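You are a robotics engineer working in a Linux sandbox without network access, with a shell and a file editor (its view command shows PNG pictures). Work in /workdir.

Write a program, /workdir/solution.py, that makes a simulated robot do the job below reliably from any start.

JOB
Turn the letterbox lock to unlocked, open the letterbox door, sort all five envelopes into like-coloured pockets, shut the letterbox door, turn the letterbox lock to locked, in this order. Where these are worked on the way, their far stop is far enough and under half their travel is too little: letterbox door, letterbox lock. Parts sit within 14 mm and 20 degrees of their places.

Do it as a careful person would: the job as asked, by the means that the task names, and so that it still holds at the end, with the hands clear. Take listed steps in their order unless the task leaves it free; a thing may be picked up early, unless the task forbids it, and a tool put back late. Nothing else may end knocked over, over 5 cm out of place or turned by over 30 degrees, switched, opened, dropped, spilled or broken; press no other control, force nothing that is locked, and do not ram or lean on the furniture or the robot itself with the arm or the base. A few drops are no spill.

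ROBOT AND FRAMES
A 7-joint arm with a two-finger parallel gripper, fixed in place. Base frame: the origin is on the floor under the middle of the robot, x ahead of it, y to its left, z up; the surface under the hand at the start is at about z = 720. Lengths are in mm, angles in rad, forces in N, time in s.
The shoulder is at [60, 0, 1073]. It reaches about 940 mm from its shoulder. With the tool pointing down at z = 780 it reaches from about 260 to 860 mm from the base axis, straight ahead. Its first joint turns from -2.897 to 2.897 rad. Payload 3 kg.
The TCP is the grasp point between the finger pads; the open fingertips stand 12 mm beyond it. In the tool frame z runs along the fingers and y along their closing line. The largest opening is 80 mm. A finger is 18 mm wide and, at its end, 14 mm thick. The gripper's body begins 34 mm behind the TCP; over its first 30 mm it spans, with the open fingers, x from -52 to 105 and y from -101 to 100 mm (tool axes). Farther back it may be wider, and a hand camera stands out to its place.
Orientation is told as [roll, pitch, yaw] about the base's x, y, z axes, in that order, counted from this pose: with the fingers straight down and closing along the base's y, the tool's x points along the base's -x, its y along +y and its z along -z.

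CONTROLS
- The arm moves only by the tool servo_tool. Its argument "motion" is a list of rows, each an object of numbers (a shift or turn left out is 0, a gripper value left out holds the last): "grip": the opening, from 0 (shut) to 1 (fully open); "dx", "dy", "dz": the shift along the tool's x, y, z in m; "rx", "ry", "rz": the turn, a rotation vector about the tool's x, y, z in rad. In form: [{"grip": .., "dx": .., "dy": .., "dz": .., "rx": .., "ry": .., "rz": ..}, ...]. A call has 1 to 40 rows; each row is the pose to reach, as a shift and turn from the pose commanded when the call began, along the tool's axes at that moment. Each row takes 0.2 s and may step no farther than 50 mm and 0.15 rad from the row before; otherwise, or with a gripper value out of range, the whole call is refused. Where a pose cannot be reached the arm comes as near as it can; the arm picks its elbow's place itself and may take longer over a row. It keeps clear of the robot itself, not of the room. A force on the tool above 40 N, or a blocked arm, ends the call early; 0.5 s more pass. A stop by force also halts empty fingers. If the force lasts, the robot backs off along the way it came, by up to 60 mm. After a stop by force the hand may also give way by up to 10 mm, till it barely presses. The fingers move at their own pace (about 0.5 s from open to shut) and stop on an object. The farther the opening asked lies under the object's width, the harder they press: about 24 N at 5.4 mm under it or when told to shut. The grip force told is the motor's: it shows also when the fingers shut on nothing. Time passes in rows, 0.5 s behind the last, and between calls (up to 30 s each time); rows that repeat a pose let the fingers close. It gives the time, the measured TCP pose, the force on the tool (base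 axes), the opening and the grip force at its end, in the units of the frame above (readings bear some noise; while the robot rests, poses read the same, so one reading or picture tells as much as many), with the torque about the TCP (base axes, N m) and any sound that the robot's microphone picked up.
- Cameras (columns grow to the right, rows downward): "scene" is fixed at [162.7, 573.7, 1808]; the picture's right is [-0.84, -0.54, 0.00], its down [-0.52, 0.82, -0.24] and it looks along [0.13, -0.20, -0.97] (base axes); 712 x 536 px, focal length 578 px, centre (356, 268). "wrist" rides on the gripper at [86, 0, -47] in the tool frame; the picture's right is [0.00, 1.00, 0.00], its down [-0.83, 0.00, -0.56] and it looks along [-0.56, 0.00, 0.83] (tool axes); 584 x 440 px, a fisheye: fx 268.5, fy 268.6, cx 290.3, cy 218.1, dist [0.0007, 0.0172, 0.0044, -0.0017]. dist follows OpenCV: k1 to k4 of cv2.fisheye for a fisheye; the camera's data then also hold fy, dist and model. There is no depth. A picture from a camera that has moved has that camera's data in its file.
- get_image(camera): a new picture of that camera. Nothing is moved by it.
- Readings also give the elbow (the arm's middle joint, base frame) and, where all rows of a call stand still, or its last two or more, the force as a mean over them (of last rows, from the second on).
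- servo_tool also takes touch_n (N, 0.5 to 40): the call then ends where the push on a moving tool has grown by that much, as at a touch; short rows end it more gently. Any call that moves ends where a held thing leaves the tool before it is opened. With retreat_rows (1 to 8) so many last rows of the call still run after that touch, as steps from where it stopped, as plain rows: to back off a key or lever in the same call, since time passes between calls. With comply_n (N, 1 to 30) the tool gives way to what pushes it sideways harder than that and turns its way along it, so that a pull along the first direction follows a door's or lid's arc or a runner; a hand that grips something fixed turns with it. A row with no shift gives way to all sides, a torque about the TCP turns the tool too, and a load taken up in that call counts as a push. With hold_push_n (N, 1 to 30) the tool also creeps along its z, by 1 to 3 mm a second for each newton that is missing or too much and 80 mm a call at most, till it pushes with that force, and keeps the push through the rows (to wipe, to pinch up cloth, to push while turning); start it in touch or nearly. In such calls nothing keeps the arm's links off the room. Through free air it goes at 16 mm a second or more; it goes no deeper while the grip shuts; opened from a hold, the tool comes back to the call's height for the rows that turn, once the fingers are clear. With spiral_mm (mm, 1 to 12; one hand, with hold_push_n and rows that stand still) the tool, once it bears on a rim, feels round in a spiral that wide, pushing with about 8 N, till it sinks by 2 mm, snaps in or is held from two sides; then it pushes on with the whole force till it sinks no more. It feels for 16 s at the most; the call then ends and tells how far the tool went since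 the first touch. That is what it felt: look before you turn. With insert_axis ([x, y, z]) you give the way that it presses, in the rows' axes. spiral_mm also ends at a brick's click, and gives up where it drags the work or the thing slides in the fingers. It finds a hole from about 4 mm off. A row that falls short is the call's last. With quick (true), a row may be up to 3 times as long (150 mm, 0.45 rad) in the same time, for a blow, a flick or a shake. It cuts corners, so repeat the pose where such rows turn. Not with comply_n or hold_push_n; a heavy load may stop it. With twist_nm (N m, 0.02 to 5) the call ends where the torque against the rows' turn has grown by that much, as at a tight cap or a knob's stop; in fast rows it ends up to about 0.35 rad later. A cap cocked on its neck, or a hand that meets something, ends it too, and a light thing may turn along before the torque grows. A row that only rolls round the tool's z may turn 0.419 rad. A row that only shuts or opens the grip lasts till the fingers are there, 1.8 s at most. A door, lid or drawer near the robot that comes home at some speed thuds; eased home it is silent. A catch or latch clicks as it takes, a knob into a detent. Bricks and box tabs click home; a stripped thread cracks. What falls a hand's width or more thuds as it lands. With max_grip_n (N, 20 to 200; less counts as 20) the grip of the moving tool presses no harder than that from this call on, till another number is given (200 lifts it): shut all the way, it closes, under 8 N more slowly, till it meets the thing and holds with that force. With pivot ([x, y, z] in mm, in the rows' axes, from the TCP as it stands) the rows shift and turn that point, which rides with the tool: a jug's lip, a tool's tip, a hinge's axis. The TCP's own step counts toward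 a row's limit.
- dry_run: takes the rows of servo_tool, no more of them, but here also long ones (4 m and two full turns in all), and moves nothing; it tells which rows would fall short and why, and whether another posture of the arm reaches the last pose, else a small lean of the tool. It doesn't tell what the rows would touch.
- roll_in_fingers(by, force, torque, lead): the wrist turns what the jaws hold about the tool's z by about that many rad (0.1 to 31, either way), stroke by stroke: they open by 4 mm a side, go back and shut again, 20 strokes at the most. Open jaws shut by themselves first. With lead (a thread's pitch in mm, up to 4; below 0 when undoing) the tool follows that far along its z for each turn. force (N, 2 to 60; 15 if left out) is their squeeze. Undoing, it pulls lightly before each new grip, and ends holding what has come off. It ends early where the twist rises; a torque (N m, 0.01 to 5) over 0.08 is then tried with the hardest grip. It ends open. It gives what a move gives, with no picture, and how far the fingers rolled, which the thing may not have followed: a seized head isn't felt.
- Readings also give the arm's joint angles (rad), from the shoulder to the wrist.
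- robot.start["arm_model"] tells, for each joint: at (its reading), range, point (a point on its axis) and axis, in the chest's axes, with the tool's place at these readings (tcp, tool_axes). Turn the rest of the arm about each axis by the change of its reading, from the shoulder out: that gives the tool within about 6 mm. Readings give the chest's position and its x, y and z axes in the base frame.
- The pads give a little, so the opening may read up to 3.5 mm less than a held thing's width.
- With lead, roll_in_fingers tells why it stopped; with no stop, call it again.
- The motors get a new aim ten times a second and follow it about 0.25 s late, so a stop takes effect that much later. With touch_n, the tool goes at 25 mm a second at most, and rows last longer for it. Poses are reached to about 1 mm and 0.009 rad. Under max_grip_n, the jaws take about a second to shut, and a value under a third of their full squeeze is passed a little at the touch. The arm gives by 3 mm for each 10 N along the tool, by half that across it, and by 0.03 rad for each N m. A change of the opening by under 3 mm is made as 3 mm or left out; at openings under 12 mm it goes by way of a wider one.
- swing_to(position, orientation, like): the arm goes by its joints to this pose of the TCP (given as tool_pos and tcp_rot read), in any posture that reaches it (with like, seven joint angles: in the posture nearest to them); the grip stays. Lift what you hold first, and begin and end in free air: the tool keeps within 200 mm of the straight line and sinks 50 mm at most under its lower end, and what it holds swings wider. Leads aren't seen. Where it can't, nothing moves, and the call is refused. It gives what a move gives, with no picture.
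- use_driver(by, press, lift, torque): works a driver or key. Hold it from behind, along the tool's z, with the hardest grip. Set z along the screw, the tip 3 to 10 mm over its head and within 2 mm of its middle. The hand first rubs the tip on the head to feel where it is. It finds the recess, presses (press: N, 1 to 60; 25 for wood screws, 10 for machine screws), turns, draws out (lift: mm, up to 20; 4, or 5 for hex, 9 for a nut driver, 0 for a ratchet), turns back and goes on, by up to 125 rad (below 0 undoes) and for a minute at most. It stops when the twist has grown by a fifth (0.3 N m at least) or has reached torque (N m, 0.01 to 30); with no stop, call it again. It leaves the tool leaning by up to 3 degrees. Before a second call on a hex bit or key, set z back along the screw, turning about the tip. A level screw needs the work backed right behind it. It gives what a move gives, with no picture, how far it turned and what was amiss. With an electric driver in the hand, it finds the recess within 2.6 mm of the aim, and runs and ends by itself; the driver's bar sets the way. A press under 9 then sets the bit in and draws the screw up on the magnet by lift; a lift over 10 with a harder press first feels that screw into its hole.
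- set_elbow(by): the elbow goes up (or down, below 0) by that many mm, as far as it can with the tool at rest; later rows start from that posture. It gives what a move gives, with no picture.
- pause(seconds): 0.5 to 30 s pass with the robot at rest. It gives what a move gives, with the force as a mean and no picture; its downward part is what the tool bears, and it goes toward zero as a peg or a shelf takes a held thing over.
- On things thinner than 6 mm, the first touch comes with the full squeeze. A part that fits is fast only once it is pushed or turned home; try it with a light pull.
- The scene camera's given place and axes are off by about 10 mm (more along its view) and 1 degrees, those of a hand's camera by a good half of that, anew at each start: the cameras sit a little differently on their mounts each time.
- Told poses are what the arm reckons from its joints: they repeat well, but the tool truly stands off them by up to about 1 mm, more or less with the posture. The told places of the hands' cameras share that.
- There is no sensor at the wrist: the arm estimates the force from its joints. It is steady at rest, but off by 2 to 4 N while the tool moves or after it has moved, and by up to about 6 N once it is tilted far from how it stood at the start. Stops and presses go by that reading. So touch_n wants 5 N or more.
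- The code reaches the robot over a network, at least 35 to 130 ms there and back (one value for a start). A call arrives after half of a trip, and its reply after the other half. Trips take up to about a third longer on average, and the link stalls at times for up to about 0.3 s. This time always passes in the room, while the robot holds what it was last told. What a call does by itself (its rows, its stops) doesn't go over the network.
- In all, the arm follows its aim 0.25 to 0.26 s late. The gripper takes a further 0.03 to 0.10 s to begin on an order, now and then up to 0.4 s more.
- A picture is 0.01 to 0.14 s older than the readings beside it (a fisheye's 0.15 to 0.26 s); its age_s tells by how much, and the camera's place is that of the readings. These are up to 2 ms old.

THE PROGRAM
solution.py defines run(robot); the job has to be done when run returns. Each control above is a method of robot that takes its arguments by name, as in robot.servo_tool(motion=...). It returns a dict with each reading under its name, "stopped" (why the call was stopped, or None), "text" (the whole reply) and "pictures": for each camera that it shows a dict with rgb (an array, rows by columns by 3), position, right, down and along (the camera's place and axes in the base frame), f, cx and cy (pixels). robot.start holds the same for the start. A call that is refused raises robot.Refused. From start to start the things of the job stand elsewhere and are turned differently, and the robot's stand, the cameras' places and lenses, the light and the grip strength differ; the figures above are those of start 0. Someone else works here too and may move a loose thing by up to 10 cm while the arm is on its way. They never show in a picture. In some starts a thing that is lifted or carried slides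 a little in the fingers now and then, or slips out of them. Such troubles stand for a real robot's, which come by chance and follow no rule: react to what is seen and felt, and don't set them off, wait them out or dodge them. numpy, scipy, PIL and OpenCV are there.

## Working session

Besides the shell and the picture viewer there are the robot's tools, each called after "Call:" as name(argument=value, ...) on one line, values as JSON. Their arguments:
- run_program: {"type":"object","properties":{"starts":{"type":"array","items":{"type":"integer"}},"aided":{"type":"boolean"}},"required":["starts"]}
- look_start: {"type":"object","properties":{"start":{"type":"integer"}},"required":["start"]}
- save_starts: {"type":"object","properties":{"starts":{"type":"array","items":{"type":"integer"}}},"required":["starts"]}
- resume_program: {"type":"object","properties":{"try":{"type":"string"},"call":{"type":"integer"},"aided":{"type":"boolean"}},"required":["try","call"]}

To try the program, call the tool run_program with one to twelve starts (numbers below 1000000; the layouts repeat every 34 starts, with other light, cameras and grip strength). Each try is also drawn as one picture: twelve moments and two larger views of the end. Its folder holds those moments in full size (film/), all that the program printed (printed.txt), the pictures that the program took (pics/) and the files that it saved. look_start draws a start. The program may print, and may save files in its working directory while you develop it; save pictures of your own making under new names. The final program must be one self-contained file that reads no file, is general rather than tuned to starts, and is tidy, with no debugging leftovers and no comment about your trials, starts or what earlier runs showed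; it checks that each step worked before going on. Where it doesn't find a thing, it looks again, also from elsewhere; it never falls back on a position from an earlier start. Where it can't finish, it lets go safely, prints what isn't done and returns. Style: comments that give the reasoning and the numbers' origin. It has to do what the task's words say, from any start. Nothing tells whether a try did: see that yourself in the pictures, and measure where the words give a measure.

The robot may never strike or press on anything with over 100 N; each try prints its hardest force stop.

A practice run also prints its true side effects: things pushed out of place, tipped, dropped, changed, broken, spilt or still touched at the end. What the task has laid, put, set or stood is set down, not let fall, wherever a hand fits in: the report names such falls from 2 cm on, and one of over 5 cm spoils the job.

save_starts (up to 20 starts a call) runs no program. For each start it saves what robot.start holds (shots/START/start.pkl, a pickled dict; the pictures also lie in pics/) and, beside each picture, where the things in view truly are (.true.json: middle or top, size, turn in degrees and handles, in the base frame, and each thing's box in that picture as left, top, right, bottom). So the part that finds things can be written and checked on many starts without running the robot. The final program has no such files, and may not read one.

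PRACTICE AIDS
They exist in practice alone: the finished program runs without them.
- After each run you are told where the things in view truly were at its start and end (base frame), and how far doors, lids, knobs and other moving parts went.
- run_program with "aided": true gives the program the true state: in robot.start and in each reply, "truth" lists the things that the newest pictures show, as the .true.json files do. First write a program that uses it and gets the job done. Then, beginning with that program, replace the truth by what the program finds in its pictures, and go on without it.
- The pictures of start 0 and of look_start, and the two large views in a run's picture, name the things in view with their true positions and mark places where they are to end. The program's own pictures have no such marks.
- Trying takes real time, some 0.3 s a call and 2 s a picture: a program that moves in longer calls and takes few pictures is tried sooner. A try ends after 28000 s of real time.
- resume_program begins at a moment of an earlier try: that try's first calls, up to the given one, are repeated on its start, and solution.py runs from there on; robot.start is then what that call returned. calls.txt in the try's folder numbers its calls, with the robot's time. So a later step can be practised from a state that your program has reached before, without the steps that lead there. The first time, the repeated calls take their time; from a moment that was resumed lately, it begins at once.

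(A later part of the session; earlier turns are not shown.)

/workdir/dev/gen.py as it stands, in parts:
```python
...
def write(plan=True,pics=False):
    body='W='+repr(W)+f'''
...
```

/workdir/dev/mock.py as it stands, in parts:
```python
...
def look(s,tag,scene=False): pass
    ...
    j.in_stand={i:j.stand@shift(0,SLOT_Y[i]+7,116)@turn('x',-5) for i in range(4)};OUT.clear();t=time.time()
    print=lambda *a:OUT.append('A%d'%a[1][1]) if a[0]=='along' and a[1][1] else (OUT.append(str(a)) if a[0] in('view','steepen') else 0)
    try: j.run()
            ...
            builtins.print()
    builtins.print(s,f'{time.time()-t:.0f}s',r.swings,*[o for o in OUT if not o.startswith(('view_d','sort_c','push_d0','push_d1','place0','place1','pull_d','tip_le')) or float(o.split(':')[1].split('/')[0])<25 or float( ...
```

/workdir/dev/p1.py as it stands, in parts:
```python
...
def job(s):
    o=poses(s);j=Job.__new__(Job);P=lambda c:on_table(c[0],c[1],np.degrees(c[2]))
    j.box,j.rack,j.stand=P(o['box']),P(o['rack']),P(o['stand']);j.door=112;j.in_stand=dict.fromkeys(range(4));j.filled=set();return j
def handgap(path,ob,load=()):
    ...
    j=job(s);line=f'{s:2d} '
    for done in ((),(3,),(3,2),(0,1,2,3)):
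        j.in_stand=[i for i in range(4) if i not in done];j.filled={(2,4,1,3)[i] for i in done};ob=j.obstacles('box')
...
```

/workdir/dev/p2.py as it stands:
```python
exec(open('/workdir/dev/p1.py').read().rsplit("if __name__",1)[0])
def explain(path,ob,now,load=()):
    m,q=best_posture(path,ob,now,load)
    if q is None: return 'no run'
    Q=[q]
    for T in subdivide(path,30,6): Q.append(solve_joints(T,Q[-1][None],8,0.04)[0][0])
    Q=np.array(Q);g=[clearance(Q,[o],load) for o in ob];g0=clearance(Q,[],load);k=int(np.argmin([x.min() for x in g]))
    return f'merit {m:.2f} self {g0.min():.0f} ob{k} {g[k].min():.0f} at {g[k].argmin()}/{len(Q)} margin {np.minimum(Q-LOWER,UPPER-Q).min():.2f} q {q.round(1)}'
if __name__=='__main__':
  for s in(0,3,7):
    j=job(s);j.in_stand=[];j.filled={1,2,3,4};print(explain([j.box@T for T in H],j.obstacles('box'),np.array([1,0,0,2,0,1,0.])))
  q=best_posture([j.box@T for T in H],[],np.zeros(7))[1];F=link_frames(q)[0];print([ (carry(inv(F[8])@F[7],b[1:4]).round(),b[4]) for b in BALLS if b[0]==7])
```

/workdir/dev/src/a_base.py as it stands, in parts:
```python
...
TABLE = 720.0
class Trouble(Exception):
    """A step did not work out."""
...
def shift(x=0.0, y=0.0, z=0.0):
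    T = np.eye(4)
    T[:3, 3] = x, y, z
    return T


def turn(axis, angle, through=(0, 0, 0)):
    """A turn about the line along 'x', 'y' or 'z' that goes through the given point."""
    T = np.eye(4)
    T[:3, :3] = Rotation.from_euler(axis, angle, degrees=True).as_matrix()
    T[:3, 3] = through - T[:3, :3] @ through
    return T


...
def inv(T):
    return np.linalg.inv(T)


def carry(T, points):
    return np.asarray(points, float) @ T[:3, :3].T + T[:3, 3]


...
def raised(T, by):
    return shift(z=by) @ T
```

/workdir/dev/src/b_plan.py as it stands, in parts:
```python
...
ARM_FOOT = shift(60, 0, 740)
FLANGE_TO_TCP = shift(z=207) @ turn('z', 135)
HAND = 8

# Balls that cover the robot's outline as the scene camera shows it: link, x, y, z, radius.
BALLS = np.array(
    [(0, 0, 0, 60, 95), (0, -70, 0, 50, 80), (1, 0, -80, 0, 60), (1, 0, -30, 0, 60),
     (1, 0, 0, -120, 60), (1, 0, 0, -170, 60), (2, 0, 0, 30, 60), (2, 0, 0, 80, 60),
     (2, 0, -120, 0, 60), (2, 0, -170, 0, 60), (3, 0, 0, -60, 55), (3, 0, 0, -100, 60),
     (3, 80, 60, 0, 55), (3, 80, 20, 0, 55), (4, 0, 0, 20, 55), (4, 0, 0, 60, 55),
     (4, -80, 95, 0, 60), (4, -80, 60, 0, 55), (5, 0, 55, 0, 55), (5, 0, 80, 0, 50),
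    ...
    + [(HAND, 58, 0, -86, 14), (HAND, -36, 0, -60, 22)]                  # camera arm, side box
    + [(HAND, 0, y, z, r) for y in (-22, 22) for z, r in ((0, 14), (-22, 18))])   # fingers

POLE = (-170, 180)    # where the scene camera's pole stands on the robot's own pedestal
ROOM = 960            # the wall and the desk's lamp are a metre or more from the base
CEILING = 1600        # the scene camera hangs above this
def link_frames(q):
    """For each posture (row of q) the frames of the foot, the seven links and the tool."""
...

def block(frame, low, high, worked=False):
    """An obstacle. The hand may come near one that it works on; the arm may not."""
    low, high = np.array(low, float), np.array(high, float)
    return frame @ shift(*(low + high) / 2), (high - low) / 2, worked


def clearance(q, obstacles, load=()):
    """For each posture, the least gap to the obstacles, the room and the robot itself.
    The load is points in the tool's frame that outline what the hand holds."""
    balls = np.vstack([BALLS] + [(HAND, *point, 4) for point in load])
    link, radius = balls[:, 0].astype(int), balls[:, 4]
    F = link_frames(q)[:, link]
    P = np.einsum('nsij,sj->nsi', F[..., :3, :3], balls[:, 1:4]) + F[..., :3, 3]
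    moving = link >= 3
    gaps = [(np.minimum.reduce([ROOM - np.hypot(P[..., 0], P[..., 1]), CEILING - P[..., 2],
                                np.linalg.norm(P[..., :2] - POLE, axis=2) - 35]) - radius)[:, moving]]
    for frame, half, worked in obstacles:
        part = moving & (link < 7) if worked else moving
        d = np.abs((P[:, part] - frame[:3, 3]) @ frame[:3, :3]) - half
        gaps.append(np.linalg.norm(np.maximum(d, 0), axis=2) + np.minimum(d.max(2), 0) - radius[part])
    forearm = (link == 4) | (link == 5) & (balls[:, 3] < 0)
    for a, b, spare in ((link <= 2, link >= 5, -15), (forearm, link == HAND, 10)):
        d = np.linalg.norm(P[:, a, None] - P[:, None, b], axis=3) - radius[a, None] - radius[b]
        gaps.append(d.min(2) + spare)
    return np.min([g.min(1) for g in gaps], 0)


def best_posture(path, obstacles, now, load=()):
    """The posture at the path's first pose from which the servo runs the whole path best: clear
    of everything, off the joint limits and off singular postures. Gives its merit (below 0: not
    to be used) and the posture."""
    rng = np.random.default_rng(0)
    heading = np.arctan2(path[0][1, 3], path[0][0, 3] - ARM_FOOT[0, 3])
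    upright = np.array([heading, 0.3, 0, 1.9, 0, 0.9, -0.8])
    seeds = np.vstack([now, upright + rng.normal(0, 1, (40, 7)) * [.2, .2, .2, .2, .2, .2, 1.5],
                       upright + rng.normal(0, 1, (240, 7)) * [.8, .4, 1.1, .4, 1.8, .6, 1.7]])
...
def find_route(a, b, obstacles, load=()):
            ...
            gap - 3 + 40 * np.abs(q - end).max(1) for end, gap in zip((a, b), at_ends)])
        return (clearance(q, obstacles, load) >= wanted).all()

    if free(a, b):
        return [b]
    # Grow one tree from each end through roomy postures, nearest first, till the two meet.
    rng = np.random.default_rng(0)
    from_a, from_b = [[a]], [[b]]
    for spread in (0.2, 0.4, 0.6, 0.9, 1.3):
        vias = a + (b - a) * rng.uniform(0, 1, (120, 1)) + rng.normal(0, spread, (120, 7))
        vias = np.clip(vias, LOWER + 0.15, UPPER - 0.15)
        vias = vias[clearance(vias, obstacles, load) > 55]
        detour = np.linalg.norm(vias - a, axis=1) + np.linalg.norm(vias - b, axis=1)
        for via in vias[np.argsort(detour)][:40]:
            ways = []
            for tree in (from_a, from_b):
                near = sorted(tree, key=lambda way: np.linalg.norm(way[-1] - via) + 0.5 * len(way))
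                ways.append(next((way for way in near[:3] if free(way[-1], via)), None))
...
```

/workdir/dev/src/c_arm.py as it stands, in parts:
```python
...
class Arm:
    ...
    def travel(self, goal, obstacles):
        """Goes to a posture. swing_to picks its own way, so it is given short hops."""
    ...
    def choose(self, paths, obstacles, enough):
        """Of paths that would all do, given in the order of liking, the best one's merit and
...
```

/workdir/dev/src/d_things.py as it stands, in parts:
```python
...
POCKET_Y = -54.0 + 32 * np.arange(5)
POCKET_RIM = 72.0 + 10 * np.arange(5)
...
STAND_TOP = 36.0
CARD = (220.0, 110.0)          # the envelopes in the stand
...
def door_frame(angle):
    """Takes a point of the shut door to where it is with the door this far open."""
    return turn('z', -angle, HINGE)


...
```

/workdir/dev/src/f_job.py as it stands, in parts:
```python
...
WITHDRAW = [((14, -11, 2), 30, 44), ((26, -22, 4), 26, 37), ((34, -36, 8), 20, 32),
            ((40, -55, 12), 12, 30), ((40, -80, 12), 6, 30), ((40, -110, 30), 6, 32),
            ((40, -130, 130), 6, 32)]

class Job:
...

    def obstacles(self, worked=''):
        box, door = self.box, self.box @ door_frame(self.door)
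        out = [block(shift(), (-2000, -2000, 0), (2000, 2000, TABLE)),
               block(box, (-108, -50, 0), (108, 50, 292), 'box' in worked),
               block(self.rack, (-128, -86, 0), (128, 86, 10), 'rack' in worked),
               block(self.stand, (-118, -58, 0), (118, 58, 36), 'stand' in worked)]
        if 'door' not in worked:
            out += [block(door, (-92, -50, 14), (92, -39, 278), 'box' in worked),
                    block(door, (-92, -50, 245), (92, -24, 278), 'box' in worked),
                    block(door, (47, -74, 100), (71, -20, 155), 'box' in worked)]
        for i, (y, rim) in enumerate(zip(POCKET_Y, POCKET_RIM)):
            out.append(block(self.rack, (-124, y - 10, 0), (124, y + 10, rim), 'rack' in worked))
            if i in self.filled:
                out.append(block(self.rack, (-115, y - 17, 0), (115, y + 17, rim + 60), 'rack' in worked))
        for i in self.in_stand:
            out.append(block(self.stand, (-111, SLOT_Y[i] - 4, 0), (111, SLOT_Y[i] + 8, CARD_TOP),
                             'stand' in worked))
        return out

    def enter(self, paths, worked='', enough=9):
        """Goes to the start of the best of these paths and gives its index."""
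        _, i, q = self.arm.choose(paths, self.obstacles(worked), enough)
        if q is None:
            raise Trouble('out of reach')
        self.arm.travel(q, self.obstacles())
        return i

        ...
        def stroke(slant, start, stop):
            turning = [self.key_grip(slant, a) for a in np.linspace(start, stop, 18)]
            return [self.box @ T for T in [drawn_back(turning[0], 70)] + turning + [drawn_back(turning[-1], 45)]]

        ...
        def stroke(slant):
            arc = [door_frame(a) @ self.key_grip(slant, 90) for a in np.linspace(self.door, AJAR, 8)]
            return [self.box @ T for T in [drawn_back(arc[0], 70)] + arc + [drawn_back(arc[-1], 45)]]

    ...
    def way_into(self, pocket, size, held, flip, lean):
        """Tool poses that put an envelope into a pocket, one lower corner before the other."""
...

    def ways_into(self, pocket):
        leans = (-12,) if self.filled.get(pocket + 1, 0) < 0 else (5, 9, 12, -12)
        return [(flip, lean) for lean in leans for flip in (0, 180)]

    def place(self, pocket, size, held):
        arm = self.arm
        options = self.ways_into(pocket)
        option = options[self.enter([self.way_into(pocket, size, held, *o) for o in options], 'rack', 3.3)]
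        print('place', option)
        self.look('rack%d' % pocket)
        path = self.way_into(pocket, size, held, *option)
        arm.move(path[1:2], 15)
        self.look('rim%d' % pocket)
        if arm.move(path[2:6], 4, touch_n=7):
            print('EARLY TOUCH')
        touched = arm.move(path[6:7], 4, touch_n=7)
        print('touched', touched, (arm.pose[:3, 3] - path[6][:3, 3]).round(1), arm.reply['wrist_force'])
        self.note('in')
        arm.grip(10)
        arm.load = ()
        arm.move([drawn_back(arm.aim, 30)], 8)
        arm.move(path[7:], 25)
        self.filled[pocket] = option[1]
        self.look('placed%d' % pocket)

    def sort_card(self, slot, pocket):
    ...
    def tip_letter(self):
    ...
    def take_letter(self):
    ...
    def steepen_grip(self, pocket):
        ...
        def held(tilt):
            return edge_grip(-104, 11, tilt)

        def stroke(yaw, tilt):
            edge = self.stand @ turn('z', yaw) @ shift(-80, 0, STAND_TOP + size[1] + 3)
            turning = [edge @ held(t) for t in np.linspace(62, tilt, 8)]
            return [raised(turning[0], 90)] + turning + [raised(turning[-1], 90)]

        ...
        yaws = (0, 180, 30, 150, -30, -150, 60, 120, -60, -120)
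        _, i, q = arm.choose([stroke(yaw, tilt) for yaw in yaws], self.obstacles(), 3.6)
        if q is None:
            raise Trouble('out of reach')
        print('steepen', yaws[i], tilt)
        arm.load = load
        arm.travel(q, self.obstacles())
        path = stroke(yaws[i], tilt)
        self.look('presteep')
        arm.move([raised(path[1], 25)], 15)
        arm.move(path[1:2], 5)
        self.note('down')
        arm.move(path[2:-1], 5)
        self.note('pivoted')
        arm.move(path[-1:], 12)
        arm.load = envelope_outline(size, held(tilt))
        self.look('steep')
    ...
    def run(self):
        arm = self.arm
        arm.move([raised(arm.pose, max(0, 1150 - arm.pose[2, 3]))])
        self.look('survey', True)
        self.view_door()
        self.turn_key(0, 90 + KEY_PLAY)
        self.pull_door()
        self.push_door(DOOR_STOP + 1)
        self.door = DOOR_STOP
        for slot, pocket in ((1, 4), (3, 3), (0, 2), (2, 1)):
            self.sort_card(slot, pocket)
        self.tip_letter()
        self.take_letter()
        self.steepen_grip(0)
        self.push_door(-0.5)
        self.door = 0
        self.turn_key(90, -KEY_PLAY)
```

View /workdir/dev/m1.png

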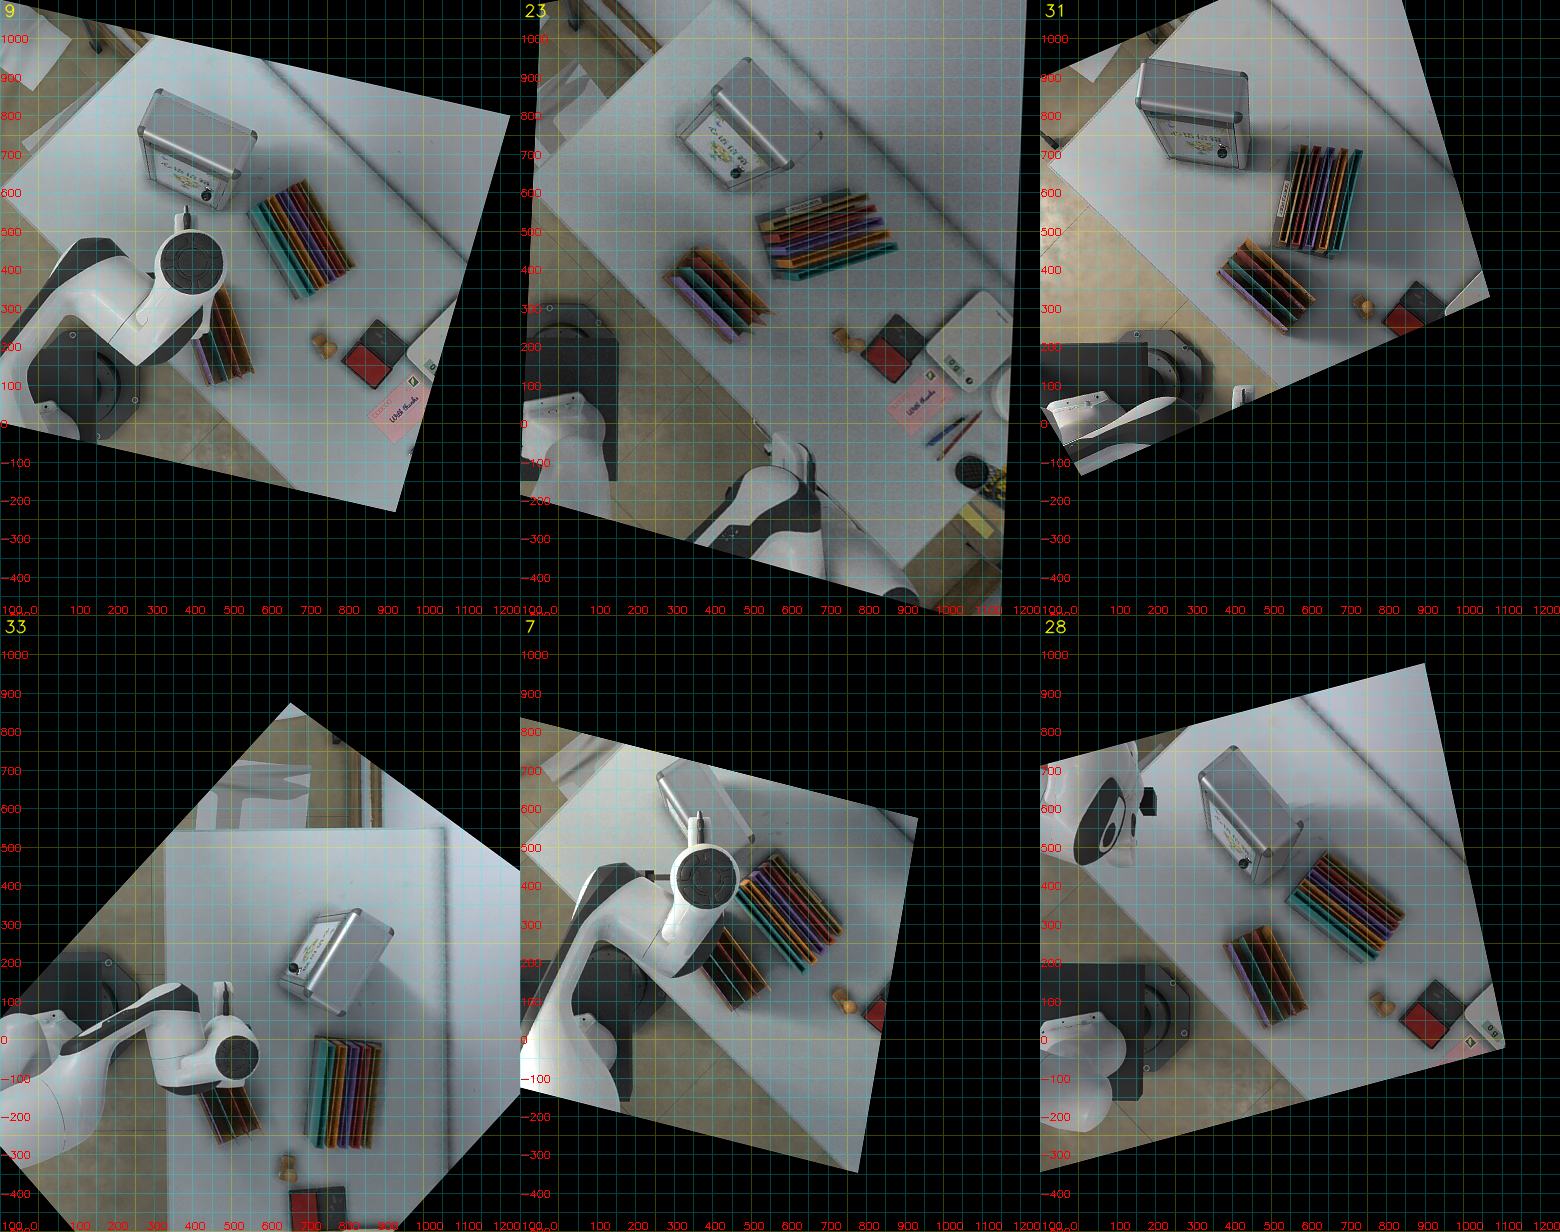

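```bash
cd /workdir/dev; sed -i 's/^ROOM = 960 /ROOM = 1010/' src/b_plan.py; sed -i 's/j.filled=set()/j.filled={}/; s/for done in ((),(3,),(3,2),(0,1,2,3))/for done in ((),(2,),(2,0,3),(0,1,2,3))/' p1.py; python p1.py | sed 's/\[[^]]*\] *//g' > o1.txt; python - <<'EOF'
exec(open('/workdir/dev/p1.py').read().rsplit("if __name__",1)[0])
Ls=open('/workdir/dev/o1.txt').read().splitlines()
for s in range(34):
    j=job(s);sh=carry(inv(j.rack),(60,0,720));print(Ls[s],'| shoulder in rack frame',sh[:2].round(),'brown near end',np.hypot(abs(sh[0])-104,sh[1]+54).round(),'teal',np.hypot(sh[0],sh[1]-74).round())
EOF
```

```text
 0 |   51 o13 n42 w 115|   51 o14 n42 w 115|   51 o15 n42 w 115|   78 o 3 n37 w 108 | shoulder in rack frame [-646.  221.] brown near end 608.0 teal 663.0
 1 |   76 o12 n42 w  91|   76 o13 n42 w  91|   80 o15 n42 w  91|   85 o15 n10 w  84 | shoulder in rack frame [-681.  391.] brown near end 729.0 teal 752.0
 2 |   -9 o13 n40 w  59|   -9 o14 n40 w  59|   -9 o15 n40 w  59|   42 o 3 n36 w  52 | shoulder in rack frame [-673. -317.] brown near end 627.0 teal 778.0
 3 |   19 o11 n39 w  98|   19 o12 n39 w  98|   19 o14 n39 w  64|   19 o14 n39 w  50 | shoulder in rack frame [162. 609.] brown near end 666.0 teal 559.0
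 4 |   66 o15 n41 w  75|   66 o15 n41 w  75|   80 o15 n42 w  75|   72 o15 n10 w  68 | shoulder in rack frame [-733.  -13.] brown near end 630.0 teal 738.0
 5 |   65 o11 n10 w  35|   65 o12 n10 w  35|   65 o14 n10 w  35|   62 o15 n20 w  35 | shoulder in rack frame [-512. -496.] brown near end 601.0 teal 766.0
 6 |   64 o15 n10 w  78|   64 o15 n10 w  78|  104 o15 n10 w  78|  106 o 3 n27 w  78 | shoulder in rack frame [-341. -679.] brown near end 668.0 teal 826.0
 7 |   44 o12 n42 w  76|   44 o13 n42 w  76|   55 o15 n41 w  76|   56 o15 n10 w  76 | shoulder in rack frame [ 49. 615.] brown near end 672.0 teal 544.0
 8 |   18 o12 n42 w 110|   18 o13 n42 w 110|   27 o15 n42 w 110|   75 o 3 n39 w 110 | shoulder in rack frame [  94. -617.] brown near end 564.0 teal 698.0
 9 |    9 o14 n42 w  83|   11 o15 n42 w  83|   32 o15 n42 w  83|   46 o15 n10 w  83 | shoulder in rack frame [-117.  791.] brown near end 845.0 teal 726.0
10 |  -15 o15 n40 w  82|  -15 o15 n40 w  82|   26 o15 n38 w  91|   30 o 3 n34 w 101 | shoulder in rack frame [ 663. -242.] brown near end 590.0 teal 735.0
11 |   40 o15 n42 w 131|   40 o15 n42 w 115|   69 o15 n42 w 115|   70 o 9 n42 w 115 | shoulder in rack frame [ 601. -259.] brown near end 538.0 teal 687.0
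12 |   63 o15 n10 w  98|   63 o15 n10 w  98|   81 o15 n10 w  98|  103 o 3 n37 w  91 | shoulder in rack frame [-592.  451.] brown near end 702.0 teal 702.0
13 |   55 o12 n42 w  88|   55 o13 n42 w  88|   65 o15 n41 w  88|   93 o 3 n38 w  85 | shoulder in rack frame [-275.  705.] brown near end 778.0 teal 689.0
14 |   14 o14 n38 w  90|   18 o14 n38 w  91|   18 o15 n38 w  95|   66 o 9 n42 w 115 | shoulder in rack frame [ 655. -289.] brown near end 599.0 teal 749.0
15 |   21 o15 n42 w 118|   21 o15 n42 w 118|   78 o 3 n39 w 135|   78 o 3 n39 w 135 | shoulder in rack frame [702. -88.] brown near end 599.0 teal 720.0
16 |   15 o15 n42 w  54|   15 o15 n42 w  54|   31 o14 n22 w  54|   12 o15 n10 w  54 | shoulder in rack frame [-270.  678.] brown near end 750.0 teal 661.0
17 |  126 o 7 n10 w 106|  126 o 7 n10 w 106|  126 o 7 n10 w 106|  126 o 7 n10 w 106 | shoulder in rack frame [ 125. -703.] brown near end 649.0 teal 787.0
18 |   -9 o13 n36 w  46|   -9 o14 n36 w  46|   -9 o15 n36 w  73|   29 o 3 n34 w  83 | shoulder in rack frame [ 758. -174.] brown near end 665.0 teal 798.0
19 |  103 o 9 n10 w  75|  103 o10 n10 w  75|  103 o10 n10 w  75|  103 o10 n10 w  75 | shoulder in rack frame [-186. -752.] brown near end 703.0 teal 847.0
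20 |  116 o 7 n10 w  77|  116 o 7 n10 w  77|  116 o 7 n10 w  77|  116 o 7 n10 w  77 | shoulder in rack frame [ 629. -236.] brown near end 556.0 teal 701.0
21 |   -8 o15 n40 w  93|   -8 o15 n40 w  93|   36 o15 n40 w  80|   14 o15 n10 w  63 | shoulder in rack frame [-716.  -26.] brown near end 613.0 teal 723.0
22 |   17 o15 n42 w  68|   17 o15 n42 w  68|   42 o14 n10 w  68|   24 o15 n10 w  62 | shoulder in rack frame [-591.  463.] brown near end 711.0 teal 708.0
23 |   -7 o15 n41 w 107|   -7 o15 n41 w 107|   44 o15 n42 w 117|   53 o 3 n37 w 117 | shoulder in rack frame [723. 290.] brown near end 708.0 teal 754.0
24 |  117 o12 n42 w 101|  117 o13 n42 w 101|  122 o15 n42 w 101|  135 o 7 n10 w 101 | shoulder in rack frame [ 400. -578.] brown near end 602.0 teal 765.0
25 |   28 o 7 n36 w  99|   28 o 7 n36 w  80|   28 o 7 n36 w  79|   28 o 7 n36 w  79 | shoulder in rack frame [691. 211.] brown near end 644.0 teal 704.0
26 |  107 o11 n10 w  84|  107 o12 n10 w  84|  107 o14 n10 w  84|  107 o14 n10 w  84 | shoulder in rack frame [  2. 770.] brown near end 830.0 teal 696.0
27 |   96 o11 n10 w  70|   96 o12 n10 w  70|   96 o14 n10 w  70|   96 o14 n10 w  70 | shoulder in rack frame [-372.  603.] brown near end 709.0 teal 646.0
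28 |    9 o12 n42 w  70|    9 o13 n42 w  70|   24 o15 n40 w  70|   60 o 3 n37 w  70 | shoulder in rack frame [260. 674.] brown near end 745.0 teal 654.0
29 |   12 o15 n10 w  48|   12 o15 n10 w  48|   35 o15 n39 w  48|   58 o 3 n35 w  48 | shoulder in rack frame [-659. -380.] brown near end 644.0 teal 800.0
30 |  137 o14 n42 w 115|  138 o 7 n10 w 115|  138 o 7 n10 w 115|  138 o 7 n10 w 115 | shoulder in rack frame [ 261. -687.] brown near end 652.0 teal 805.0
31 |   10 o15 n42 w 108|   10 o15 n42 w 108|   56 o15 n42 w 108|   66 o 3 n38 w 117 | shoulder in rack frame [ 685. -400.] brown near end 676.0 teal 833.0
32 |  146 o 7 n10 w 143|  146 o 7 n10 w 143|  146 o 7 n10 w 143|  146 o 7 n10 w 143 | shoulder in rack frame [630. 124.] brown near end 555.0 teal 632.0
33 |  131 o11 n10 w  97|  131 o12 n10 w  97|  131 o14 n10 w  97|  129 o15 n20 w  97 | shoulder in rack frame [ 27. 729.] brown near end 787.0 teal 655.0
```

```bash
cd /workdir/dev; python - <<'EOF'
s=open('src/b_plan.py').read()
s=s.replace("HAND = 8\n","FLANGE, HAND, FINGERS, NONE = 7, 8, 9, 10    # parts of the robot, numbered on from the links\n")
s=s.replace("+ [(HAND, 0, y, z, r) for y in (-22, 22) for z, r in ((0, 14), (-22, 18))])   # fingers","+ [(FINGERS, 0, y, z, r) for y in (-22, 22) for z, r in ((0, 14), (-22, 18))])")
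s=s.replace('''def block(frame, low, high, worked=False):
    """An obstacle. The hand may come near one that it works on; the arm may not."""''','''def block(frame, low, high, near=NONE):
    """An obstacle. The robot's parts from number near on may come close to it, to work there."""''').replace("(high - low) / 2, worked","(high - low) / 2, near")
s=s.replace("[(HAND, *point, 4) for point in load]","[(FINGERS, *point, 4) for point in load]").replace("F = link_frames(q)[:, link]","F = link_frames(q)[:, np.minimum(link, HAND)]")
s=s.replace('''    for frame, half, worked in obstacles:
        part = moving & (link < 7) if worked else moving
''','''    for frame, half, near in obstacles:
        part = moving & (link < near)
''').replace("(forearm, link == HAND, 10)","(forearm, link >= HAND, 10)")
s=s.replace("for spread in (0.2, 0.4, 0.6, 0.9, 1.3):","for spread in (0.2, 0.4, 0.6, 0.9, 1.3) * 3:").replace("vias = a + (b - a) * rng.uniform(0, 1, (120, 1))","vias = a + (b - a) * rng.uniform(-0.2, 1.2, (120, 1)).clip(0, 1)")
open('src/b_plan.py','w').write(s)

s=open('src/f_job.py').read()
a=s.index("    def obstacles(");b=s.index("    def enter(")
s=s[:a]+'''    def obstacles(self, worked=''):
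        def near(name, part):
            return part if name in worked else NONE

        box, door = self.box, self.box @ door_frame(self.door)
        out = [block(shift(), (-2000, -2000, 0), (2000, 2000, TABLE + (0 if worked else 50)), near('table', FINGERS)),
               block(box, (-108, -50, 0), (108, 50, 292), near('box', FLANGE)),
               block(self.rack, (-128, -86, 0), (128, 86, 10), near('rack', FINGERS)),
               block(self.stand, (-118, -58, 0), (118, 58, STAND_TOP), near('stand', FINGERS))]
        if 'door' not in worked:
            out += [block(door, (-92, -50, 14), (92, -39, 278), near('box', FLANGE)),
                    block(door, (-92, -50, 245), (92, -24, 278), near('box', FLANGE)),
                    block(door, (47, -74, 100), (71, -20, 155), near('box', FLANGE))]
        for i, (y, rim) in enumerate(zip(POCKET_Y, POCKET_RIM)):
            out.append(block(self.rack, (-124, y - 10, 0), (124, y + 10, rim), near('rack', FINGERS)))
            if i in self.filled:
                height, lean = self.filled[i]
                out.append(block(self.rack @ shift(0, y, rim - 30) @ turn('x', -11 * np.sign(lean)),
                                 (-115, -4, 0), (115, 4, height - 30), near('rack', FINGERS)))
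        for edge in self.in_stand.values():
            out.append(block(edge, (-111, -3, -CARD[1]), (111, 3, 0), near('stand', FINGERS)))
        return out

'''+s[b:]
a=s.index("    def ways_into(");b=s.index("    def place(")
s=s[:a]+'''    def far_side(self):
        x, y, _ = carry(inv(self.rack), ARM_FOOT[:3, 3])
        return y > 0 and np.hypot(abs(x) - 104, y - POCKET_Y[0]) > 740

    def ways_into(self, pocket):
        beside = [lean for i, (_, lean) in self.filled.items() if abs(i - pocket) == 1]
        side = np.sign(beside[0]) if beside else 1 if self.far_side() else -1
        return [(flip, side * lean) for lean in (7, 10, 12.5) for flip in (0, 180)]

'''+s[b:]
s=s.replace("self.filled[pocket] = option[1]","self.filled[pocket] = size[1], option[1]")
a=s.index("        def stroke(yaw, tilt):");b=s.index("        self.look('presteep')")
s=s[:a]+'''        def stroke(spot, yaw, tilt):
            def at(u):
                corner = self.box @ shift(*spot, 3 * u) @ turn('z', yaw) @ shift(-5 * u)
                dip = 12 * (1 - u)
                return corner @ turn('y', dip) @ shift(-size[0] / 2, 0, size[1]) @ held(62 + (tilt - 62) * u)

            turning = [at(u) for u in np.linspace(0, 1, 8)]
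            return [raised(turning[0], 130)] + turning + [raised(turning[-1], 130)]

        load, arm.load = arm.load, ()
        tilts = (35, 20, 0, 48)
        merits = [arm.choose([self.way_into(pocket, size, held(t), *o) for o in self.ways_into(pocket)],
                             self.obstacles('rack'), 3.6)[0] for t in tilts]
        tilt = tilts[np.argmax(merits)]
        options = [((x, y), yaw) for y in (-100, -160) for x in (0, 70) for yaw in range(0, 360, 20)]
        def room(option):
            path = stroke(*option, tilt)
            return hand_room(path[1:-1:3], self.obstacles()[1:], load)
        options = sorted(options, key=room, reverse=True)[:20]
        print('rooms', [(o, round(room(o))) for o in options[:5]])
        _, i, q = arm.choose([stroke(*o, tilt) for o in options], self.obstacles('table'), 3.6)
        arm.load = load
        if q is None:
            raise Trouble('out of reach')
        print('steepen', options[i], round(room(options[i])), tilt, np.round(merits, 1).tolist())
        arm.travel(q, self.obstacles())
        path = stroke(*options[i], tilt)
'''+s[b:]
s=s.replace('''        for slot, pocket in ((1, 4), (3, 3), (0, 2), (2, 1)):
            self.sort_card(slot, pocket)
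        self.tip_letter()
        self.take_letter()
        self.steepen_grip(0)
''','''        order = [(2, 1), (0, 2), (3, 3), (1, 4)]
        order.insert(0 if self.far_side() else 4, (None, 0))
        for slot, pocket in order:
            if slot is None:
                self.tip_letter()
                self.take_letter()
                self.steepen_grip(0)
            else:
                self.sort_card(slot, pocket)
''')
s=s.replace('''            ((40, -55, 12), 12, 30), ((40, -80, 12), 6, 30), ((40, -110, 30), 6, 32),
            ((40, -130, 130), 6, 32)]''','''            ((40, -55, 12), 12, 30), ((40, -80, 12), 6, 30), ((40, -105, 30), 6, 32),
            ((40, -110, 110), 6, 32)]''')
open('src/f_job.py','w').write(s)
s=open('src/b_plan.py').read()
s=s.replace('''def best_posture(''','''def hand_room(path, obstacles, load):
    """The least gap that the hand and its load leave to the obstacles, whatever the arm does."""
    balls = np.vstack([BALLS[BALLS[:, 0] >= HAND, 1:]] + [(*point, 4) for point in load])
    P = np.array([carry(T, balls[:, :3]) for T in path])
    return min((distance_to(obstacle, P) - balls[:, 3]).min() for obstacle in obstacles)


def best_posture(''').replace('''    for frame, half, near in obstacles:
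        part = moving & (link < near)
        d = np.abs((P[:, part] - frame[:3, 3]) @ frame[:3, :3]) - half
        gaps.append(np.linalg.norm(np.maximum(d, 0), axis=2) + np.minimum(d.max(2), 0) - radius[part])
''','''    for obstacle in obstacles:
        part = moving & (link < obstacle[2])
        gaps.append(distance_to(obstacle, P[:, part]) - radius[part])
''').replace('''def clearance(''','''def distance_to(obstacle, points):
    frame, half, _ = obstacle
    d = np.abs((points - frame[:3, 3]) @ frame[:3, :3]) - half
    return np.linalg.norm(np.maximum(d, 0), axis=-1) + np.minimum(d.max(-1), 0)


def clearance(''')
open('src/b_plan.py','w').write(s)
s=open('mock.py').read()
s=s.replace("OUT.append(str(a))","OUT.append(str(a[1:]))").replace("<25","<10").replace("<.2]","<.1]").replace("'pull_d','tip_le'","'pull_d','tip_le','turn_k0','take_l'")
open('mock.py','w').write(s)
EOF
export OMP_NUM_THREADS=1; (python mock.py $(seq 0 2 33) > o1.txt 2>&1 &  python mock.py $(seq 1 2 33) > o2.txt 2>&1; wait); cat o1.txt o2.txt | sort -n
```

```text
0 10s 126 (((70, -160), 60), 84, 0, [3.3, 3.3, 3.4, 3.3]) place0:5/0.41 turn_k1:18/0.43
1 13s 102 A45 A45 (((70, -160), 60), 84, 48, [2.8, 2.8, 0.0, 3.2]) place0:5/0.41 turn_k1:18/0.41
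2 13s 113 A-45 place2:22/0.70 (((0, -160), 100), 81, 0, [3.4, 3.5, 3.5, 3.4]) place0:5/0.95
3 13s 100 pull_d0:56/0.08 (((0, -160), 40), 25, 0, [0.0, 0.0, 3.5, 0.0]) place1:5/0.89
4 13s 104 pull_d0:40/0.08 A-85 place2:17/0.51 (((0, -160), 120), 84, 0, [3.3, 3.4, 3.5, 3.3]) place0:5/0.66 push_d2:116/0.67 turn_k5:41/0.32
5 11s 99 (((0, -160), 140), 90, 0, [3.4, 3.5, 3.5, 3.5]) place0:5/0.93 push_d2:117/0.88
6 13s 84 (2, Trouble('out of reach')) turn_k7:38/0.40 push_d2:116/0.92 sort_c0:6/1.00 (((0, -160), 140), 90, 0, [3.5, 3.5, 3.6, 0.0]) place0:5/0.98 push_d4:113/0.74 turn_k5:41/0.30 turn_k2:22/0.38
7 15s 107 pull_d3:36/0.07 tip_le0:29/0.04 (((70, -160), 60), 84, 0, [2.8, 3.1, 3.5, 0.0]) place1:5/0.85 turn_k5:78/0.23
8 16s 84 tip_le0:29/0.04 take_l0:53/0.04 (((0, -160), 40), 25, 0, [3.3, 3.4, 3.5, 3.3]) FAIL no free way for the arm <module> run steepen_grip travel find_route
9 1s 45 FAIL out of reach <module> run tip_letter en enter
10 15s 112 turn_k3:26/0.43 A-45 (((0, -160), 40), 32, 20, [3.4, 3.5, 0.0, 3.2]) place1:5/0.69 turn_k5:45/0.34
11 13s 122 (((0, -160), 40), 25, 0, [3.4, 3.4, 3.5, 3.1]) place0:5/0.74 turn_k5:74/0.34
12 13s 111 (((70, -160), 60), 84, 48, [3.1, 2.9, 2.5, 3.3]) place0:5/0.42 turn_k5:89/0.29
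13 11s 98 tip_le0:29/0.04 (((70, -160), 60), 84, 0, [3.7, 3.8, 3.8, 3.6]) place0:5/0.42 turn_k5:89/0.33
14 13s 106 turn_k3:32/0.40 (((70, -160), 120), 25, 0, [3.4, 3.5, 3.5, 3.3]) place2:5/0.54 turn_k5:80/0.24
15 12s 109 pull_d0:61/0.08 (((0, -160), 40), 37, 35, [3.4, 3.4, 3.2, 3.3]) place1:5/0.62 turn_k5:80/0.47
16 11s 116 tip_le0:14/0.04 (((70, -160), 60), 84, 0, [3.7, 3.8, 3.8, 3.6]) place0:5/0.43
17 14s 92 (((0, -160), 140), 90, 0, [3.4, 3.5, 3.7, 3.4]) place0:5/1.06 push_d2:117/0.93
18 15s 117 turn_k3:7/0.40 pull_d3:7/0.48 (((0, -160), 40), 37, 48, [2.8, 0.0, 0.0, 3.3]) place1:5/0.41 turn_k5:42/0.35
19 13s 91 place4:24/0.62 (((70, -160), 140), 90, 0, [3.3, 3.5, 3.6, 0.0]) place0:5/0.97 push_d2:117/0.92
20 12s 112 (((70, -160), 60), 84, 0, [3.3, 3.4, 3.4, 3.0]) place1:5/0.44 turn_k1:18/0.49
21 11s 114 pull_d0:35/0.09 (((0, -160), 40), 25, 0, [3.4, 3.5, 3.5, 3.4]) place0:5/0.77
22 12s 107 (((70, -160), 60), 84, 48, [3.1, 2.9, 2.4, 3.3]) place0:5/0.41 turn_k3:16/0.50
23 10s 89 A45 (((0, -160), 60), 82, 35, [0, 0, 0, 0]) FAIL out of reach <module> run steepen_grip place en enter
24 14s 95 pull_d0:74/0.06 (((70, -160), 60), 84, 0, [3.3, 3.3, 3.5, 3.3]) place0:5/0.95 turn_k3:16/0.39
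25 14s 126 (((0, -160), 40), 37, 48, [0.0, 0.0, 0.0, 2.9]) place1:5/0.75 turn_k3:16/0.53
26 12s 90 (((0, -160), 140), 90, 0, [2.2, 3.2, 3.6, 0.0]) place3:5/0.58 push_d2:116/0.69 turn_k5:42/0.52
27 10s 105 (((0, -160), 160), 88, 48, [3.3, 3.2, 3.1, 3.3]) place0:5/0.65 push_d2:117/0.86
28 16s 131 pull_d0:61/0.08 tip_le0:11/0.04 (((0, -160), 60), 75, 0, [0.0, 2.6, 3.9, 0.0]) place0:5/0.62 turn_k5:72/0.30
29 11s 98 pull_d0:37/0.08 (((0, -160), 120), 84, 0, [3.4, 3.4, 3.5, 3.4]) place0:5/0.93 push_d2:117/0.89
30 12s 100 pull_d0:80/0.09 (((70, -160), 60), 84, 0, [3.4, 3.4, 3.5, 3.3]) place0:5/0.94
31 11s 94 turn_k1:38/0.32 A-45 place3:25/0.33 place4:24/0.54 (((70, -160), 60), 82, 0, [3.4, 3.4, 3.5, 3.4]) place1:5/0.47 turn_k3:16/0.41
32 12s 102 (((0, -160), 120), 84, 0, [3.3, 3.3, 3.5, 3.4]) place1:5/0.89
33 14s 82 tip_le0:29/0.08 (((0, -160), 120), 84, 0, [3.2, 3.8, 3.9, 0.0]) place1:5/0.74
```

```bash
cd /workdir/dev; sed -i "s/TABLE + (0 if worked else 50)), near('table', FINGERS))/TABLE + (0 if worked else 50)), FINGERS if worked else NONE)/" src/f_job.py; export OMP_NUM_THREADS=1; (X=1 python mock.py 9 8 > o1.txt 2>&1 &  X=6 python mock.py 23 > o2.txt 2>&1; wait); cat o1.txt o2.txt | cut -c1-150 | grep -v "no run"
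```

```text
    [381. 546. 899.] merit -26.66 self 126 ob12 -18 at 20/30 margin 0.04 q [-0.3  1.5  1.4  2.3 -2.5  1.3 -0.2]

9 2s 45 FAIL out of reach <module> run tip_letter en enter
    [ 283.  250. 1002.] merit -10.85 self -2 ob0 -2 at 24/25 margin 0.09 q [-0.1 -0.6  0.5  2.9  1.3  1.3  0.8]
    [  22.  383. 1002.] merit 3.47 self 19 ob0 19 at 0/25 margin 0.38 q [ 0.3  0.9  1.9  2.6 -1.4  1.9 -0.5]
    [ 246.  289. 1002.] merit -52.18 self -43 ob0 -43 at 15/25 margin 0.11 q [ 1.6 -0.5 -1.3  2.8 -2.  -0.4 -2.4]
    [  75.  376. 1002.] merit 2.72 self 45 ob4 17 at 19/25 margin 0.17 q [ 2.  -0.5 -0.2  2.9 -1.3  0.9 -1. ]
    [  84.  352. 1002.] merit -9.01 self 38 ob5 -0 at 20/25 margin 0.13 q [ 1.7 -0.4  0.1  2.8 -1.   1.1 -0.9]

8 20s 84 tip_le0:29/0.04 take_l0:53/0.04 (((0, -160), 40), 25, 0, [3.3, 3.4, 3.5, 3.3]) FAIL no free way for the arm <module> run steepen_grip travel 
    [ 537.  540. 1008.] merit -28.41 self 134 ob1 -21 at 11/15 margin 0.95 q [ 0.3  0.6  0.7  1.7 -1.   0.9 -2. ]
    [ 534.  550. 1008.] merit -36.57 self 134 ob1 -29 at 11/15 margin 0.95 q [ 0.4  0.6  0.7  1.7 -1.   0.9 -2. ]
    [ 531.  558. 1007.] merit -39.78 self 134 ob1 -32 at 11/15 margin 0.94 q [ 0.4  0.6  0.6  1.6 -1.   1.  -2. ]

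    [ 537.  540. 1008.] merit -36.47 self 142 ob1 -29 at 14/15 margin 0.88 q [ 0.3  0.7  0.8  1.5 -0.8  1.1 -2.2]
    [ 534.  550. 1008.] merit -43.69 self 138 ob1 -36 at 13/15 margin 0.87 q [ 0.4  0.7  0.8  1.4 -0.8  1.2 -2.2]
    [ 531.  558. 1007.] merit -52.14 self 134 ob1 -44 at 12/14 margin 0.86 q [ 0.4  0.7  0.7  1.4 -0.8  1.2 -2.2]

    [ 537.  540. 1008.] merit -8.28 self 120 ob1 -0 at 13/14 margin 0.70 q [ 0.4  0.9  0.8  1.1 -0.6  1.5 -2.3]
    [ 534.  550. 1008.] merit -21.98 self 117 ob1 -14 at 14/15 margin 0.80 q [ 0.7  0.8  0.2  1.  -0.3  1.5 -2.5]
    [ 531.  558. 1007.] merit -33.40 self 114 ob1 -25 at 14/15 margin 0.75 q [ 0.8  0.9  0.3  0.9 -0.3  1.6 -2.5]

    [ 537.  540. 1008.] merit -28.67 self 124 ob1 -21 at 2/14 margin 0.97 q [ 0.3  0.5  0.6  1.8 -1.3  0.7 -1.7]
    [ 534.  550. 1008.] merit -38.12 self 124 ob1 -30 at 2/15 margin 0.97 q [ 0.4  0.5  0.6  1.8 -1.3  0.8 -1.7]
    [ 531.  558. 1007.] merit -44.52 self 124 ob1 -37 at 2/15 margin 0.96 q [ 0.5  0.5  0.6  1.7 -1.3  0.8 -1.8]

    [ 109.  547. 1002.] merit 4.29 self 111 ob5 85 at 1/18 margin 0.79 q [ 0.8  0.2  0.9  2.2 -1.2  1.1 -0.9]
    [ 183.  439. 1002.] merit 3.61 self 67 ob0 67 at 17/18 margin 0.26 q [ 1.5 -0.3 -0.2  2.7 -2.   0.3 -1. ]
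    [ 136.  486. 1002.] merit 4.27 self 78 ob0 78 at 16/18 margin 0.41 q [ 0.8 -0.2  0.7  2.6 -1.3  0.5 -1.1]
    [ 158.  497. 1002.] merit 4.29 self 101 ob5 82 at 2/18 margin 0.58 q [ 0.7 -0.1  0.9  2.4 -1.1  0.9 -1. ]
    [ 186.  437. 1002.] merit 3.99 self 76 ob0 76 at 17/18 margin 0.28 q [ 1.3 -0.3  0.   2.7 -1.5  0.5 -1.1]
    [ 103.  613. 1002.] merit 4.20 self 99 ob5 37 at 5/18 margin 1.01 q [ 1.3  0.5  0.5  1.8 -1.   1.5 -0.9]
    [ 233.  390. 1002.] merit 2.80 self 42 ob0 42 at 17/18 margin 0.07 q [ 1.3 -0.4 -0.3  2.7 -2.3  0.2 -0.9]
    [ 243.  411. 1002.] merit 2.41 self 45 ob0 45 at 2/18 margin 0.04 q [ 0.4 -0.5  0.9  2.7  2.2  0.3  1.2]
    [ 151.  589. 1002.] merit 3.96 self 112 ob5 28 at 1/18 margin 0.92 q [ 0.9  0.3  0.8  2.1 -1.3  1.1 -1. ]
    [ 200.  539. 1002.] merit 3.81 self 114 ob5 23 at 2/18 margin 0.74 q [ 0.6  0.1  1.   2.3 -1.3  1.  -1. ]
    [ 179.  529. 1002.] merit 4.28 self 106 ob5 76 at 2/18 margin 0.56 q [ 0.6 -0.1  0.8  2.4 -1.4  0.6 -1.1]
    [ 228.  479. 1002.] merit 4.26 self 98 ob0 98 at 17/18 margin 0.42 q [ 0.8 -0.2  0.4  2.5 -1.6  0.4 -1.1]
    [ 275.  432. 1002.] merit 3.66 self 28 ob0 28 at 17/18 margin 0.30 q [-0.9  0.7  1.9  2.7 -2.1  0.6 -1.4]
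    [ 226.  482. 1002.] merit 4.19 self 44 ob0 44 at 17/18 margin 0.39 q [-0.5  0.9  1.8  2.6 -2.1  0.9 -1.5]
    [ 152.  563. 1002.] merit 3.52 self 103 ob5 15 at 2/18 margin 1.01 q [ 1.   0.3  0.7  2.  -1.1  1.4 -0.9]
    [ 417.  464. 1002.] merit 3.43 self 145 ob13 16 at 12/18 margin 0.79 q [0.1 0.2 0.7 2.2 1.1 0.8 1.1]
    [ 429.  460. 1002.] merit -8.19 self 144 ob11 -0 at 12/18 margin 0.92 q [0.  0.4 0.7 2.  0.7 1.1 1.1]
    [ 286.  453. 1002.] merit 3.98 self 43 ob0 43 at 17/18 margin 0.30 q [-0.7  1.   1.6  2.6 -2.1  0.5 -2. ]
    [ 471.  502. 1002.] merit -11.52 self 140 ob13 -4 at 12/18 margin 0.80 q [0.  0.6 0.8 1.8 0.6 1.1 1.2]

    [ 537.  540. 1008.] merit -28.35 self 33 ob1 -21 at 11/15 margin 1.01 q [ 0.5  0.5  0.4  1.7 -0.9  0.8 -2. ]
    [ 534.  550. 1008.] merit -36.51 self 31 ob1 -29 at 11/15 margin 1.00 q [ 0.6  0.5  0.4  1.7 -0.9  0.8 -2. ]
    [ 531.  558. 1007.] merit -39.72 self 29 ob1 -32 at 11/15 margin 0.99 q [ 0.6  0.5  0.4  1.6 -0.9  0.9 -2. ]

23 19s 89 A45 (((0, -160), 60), 82, 35, [0, 0, 0, 0]) FAIL out of reach <module> run steepen_grip place en enter
```

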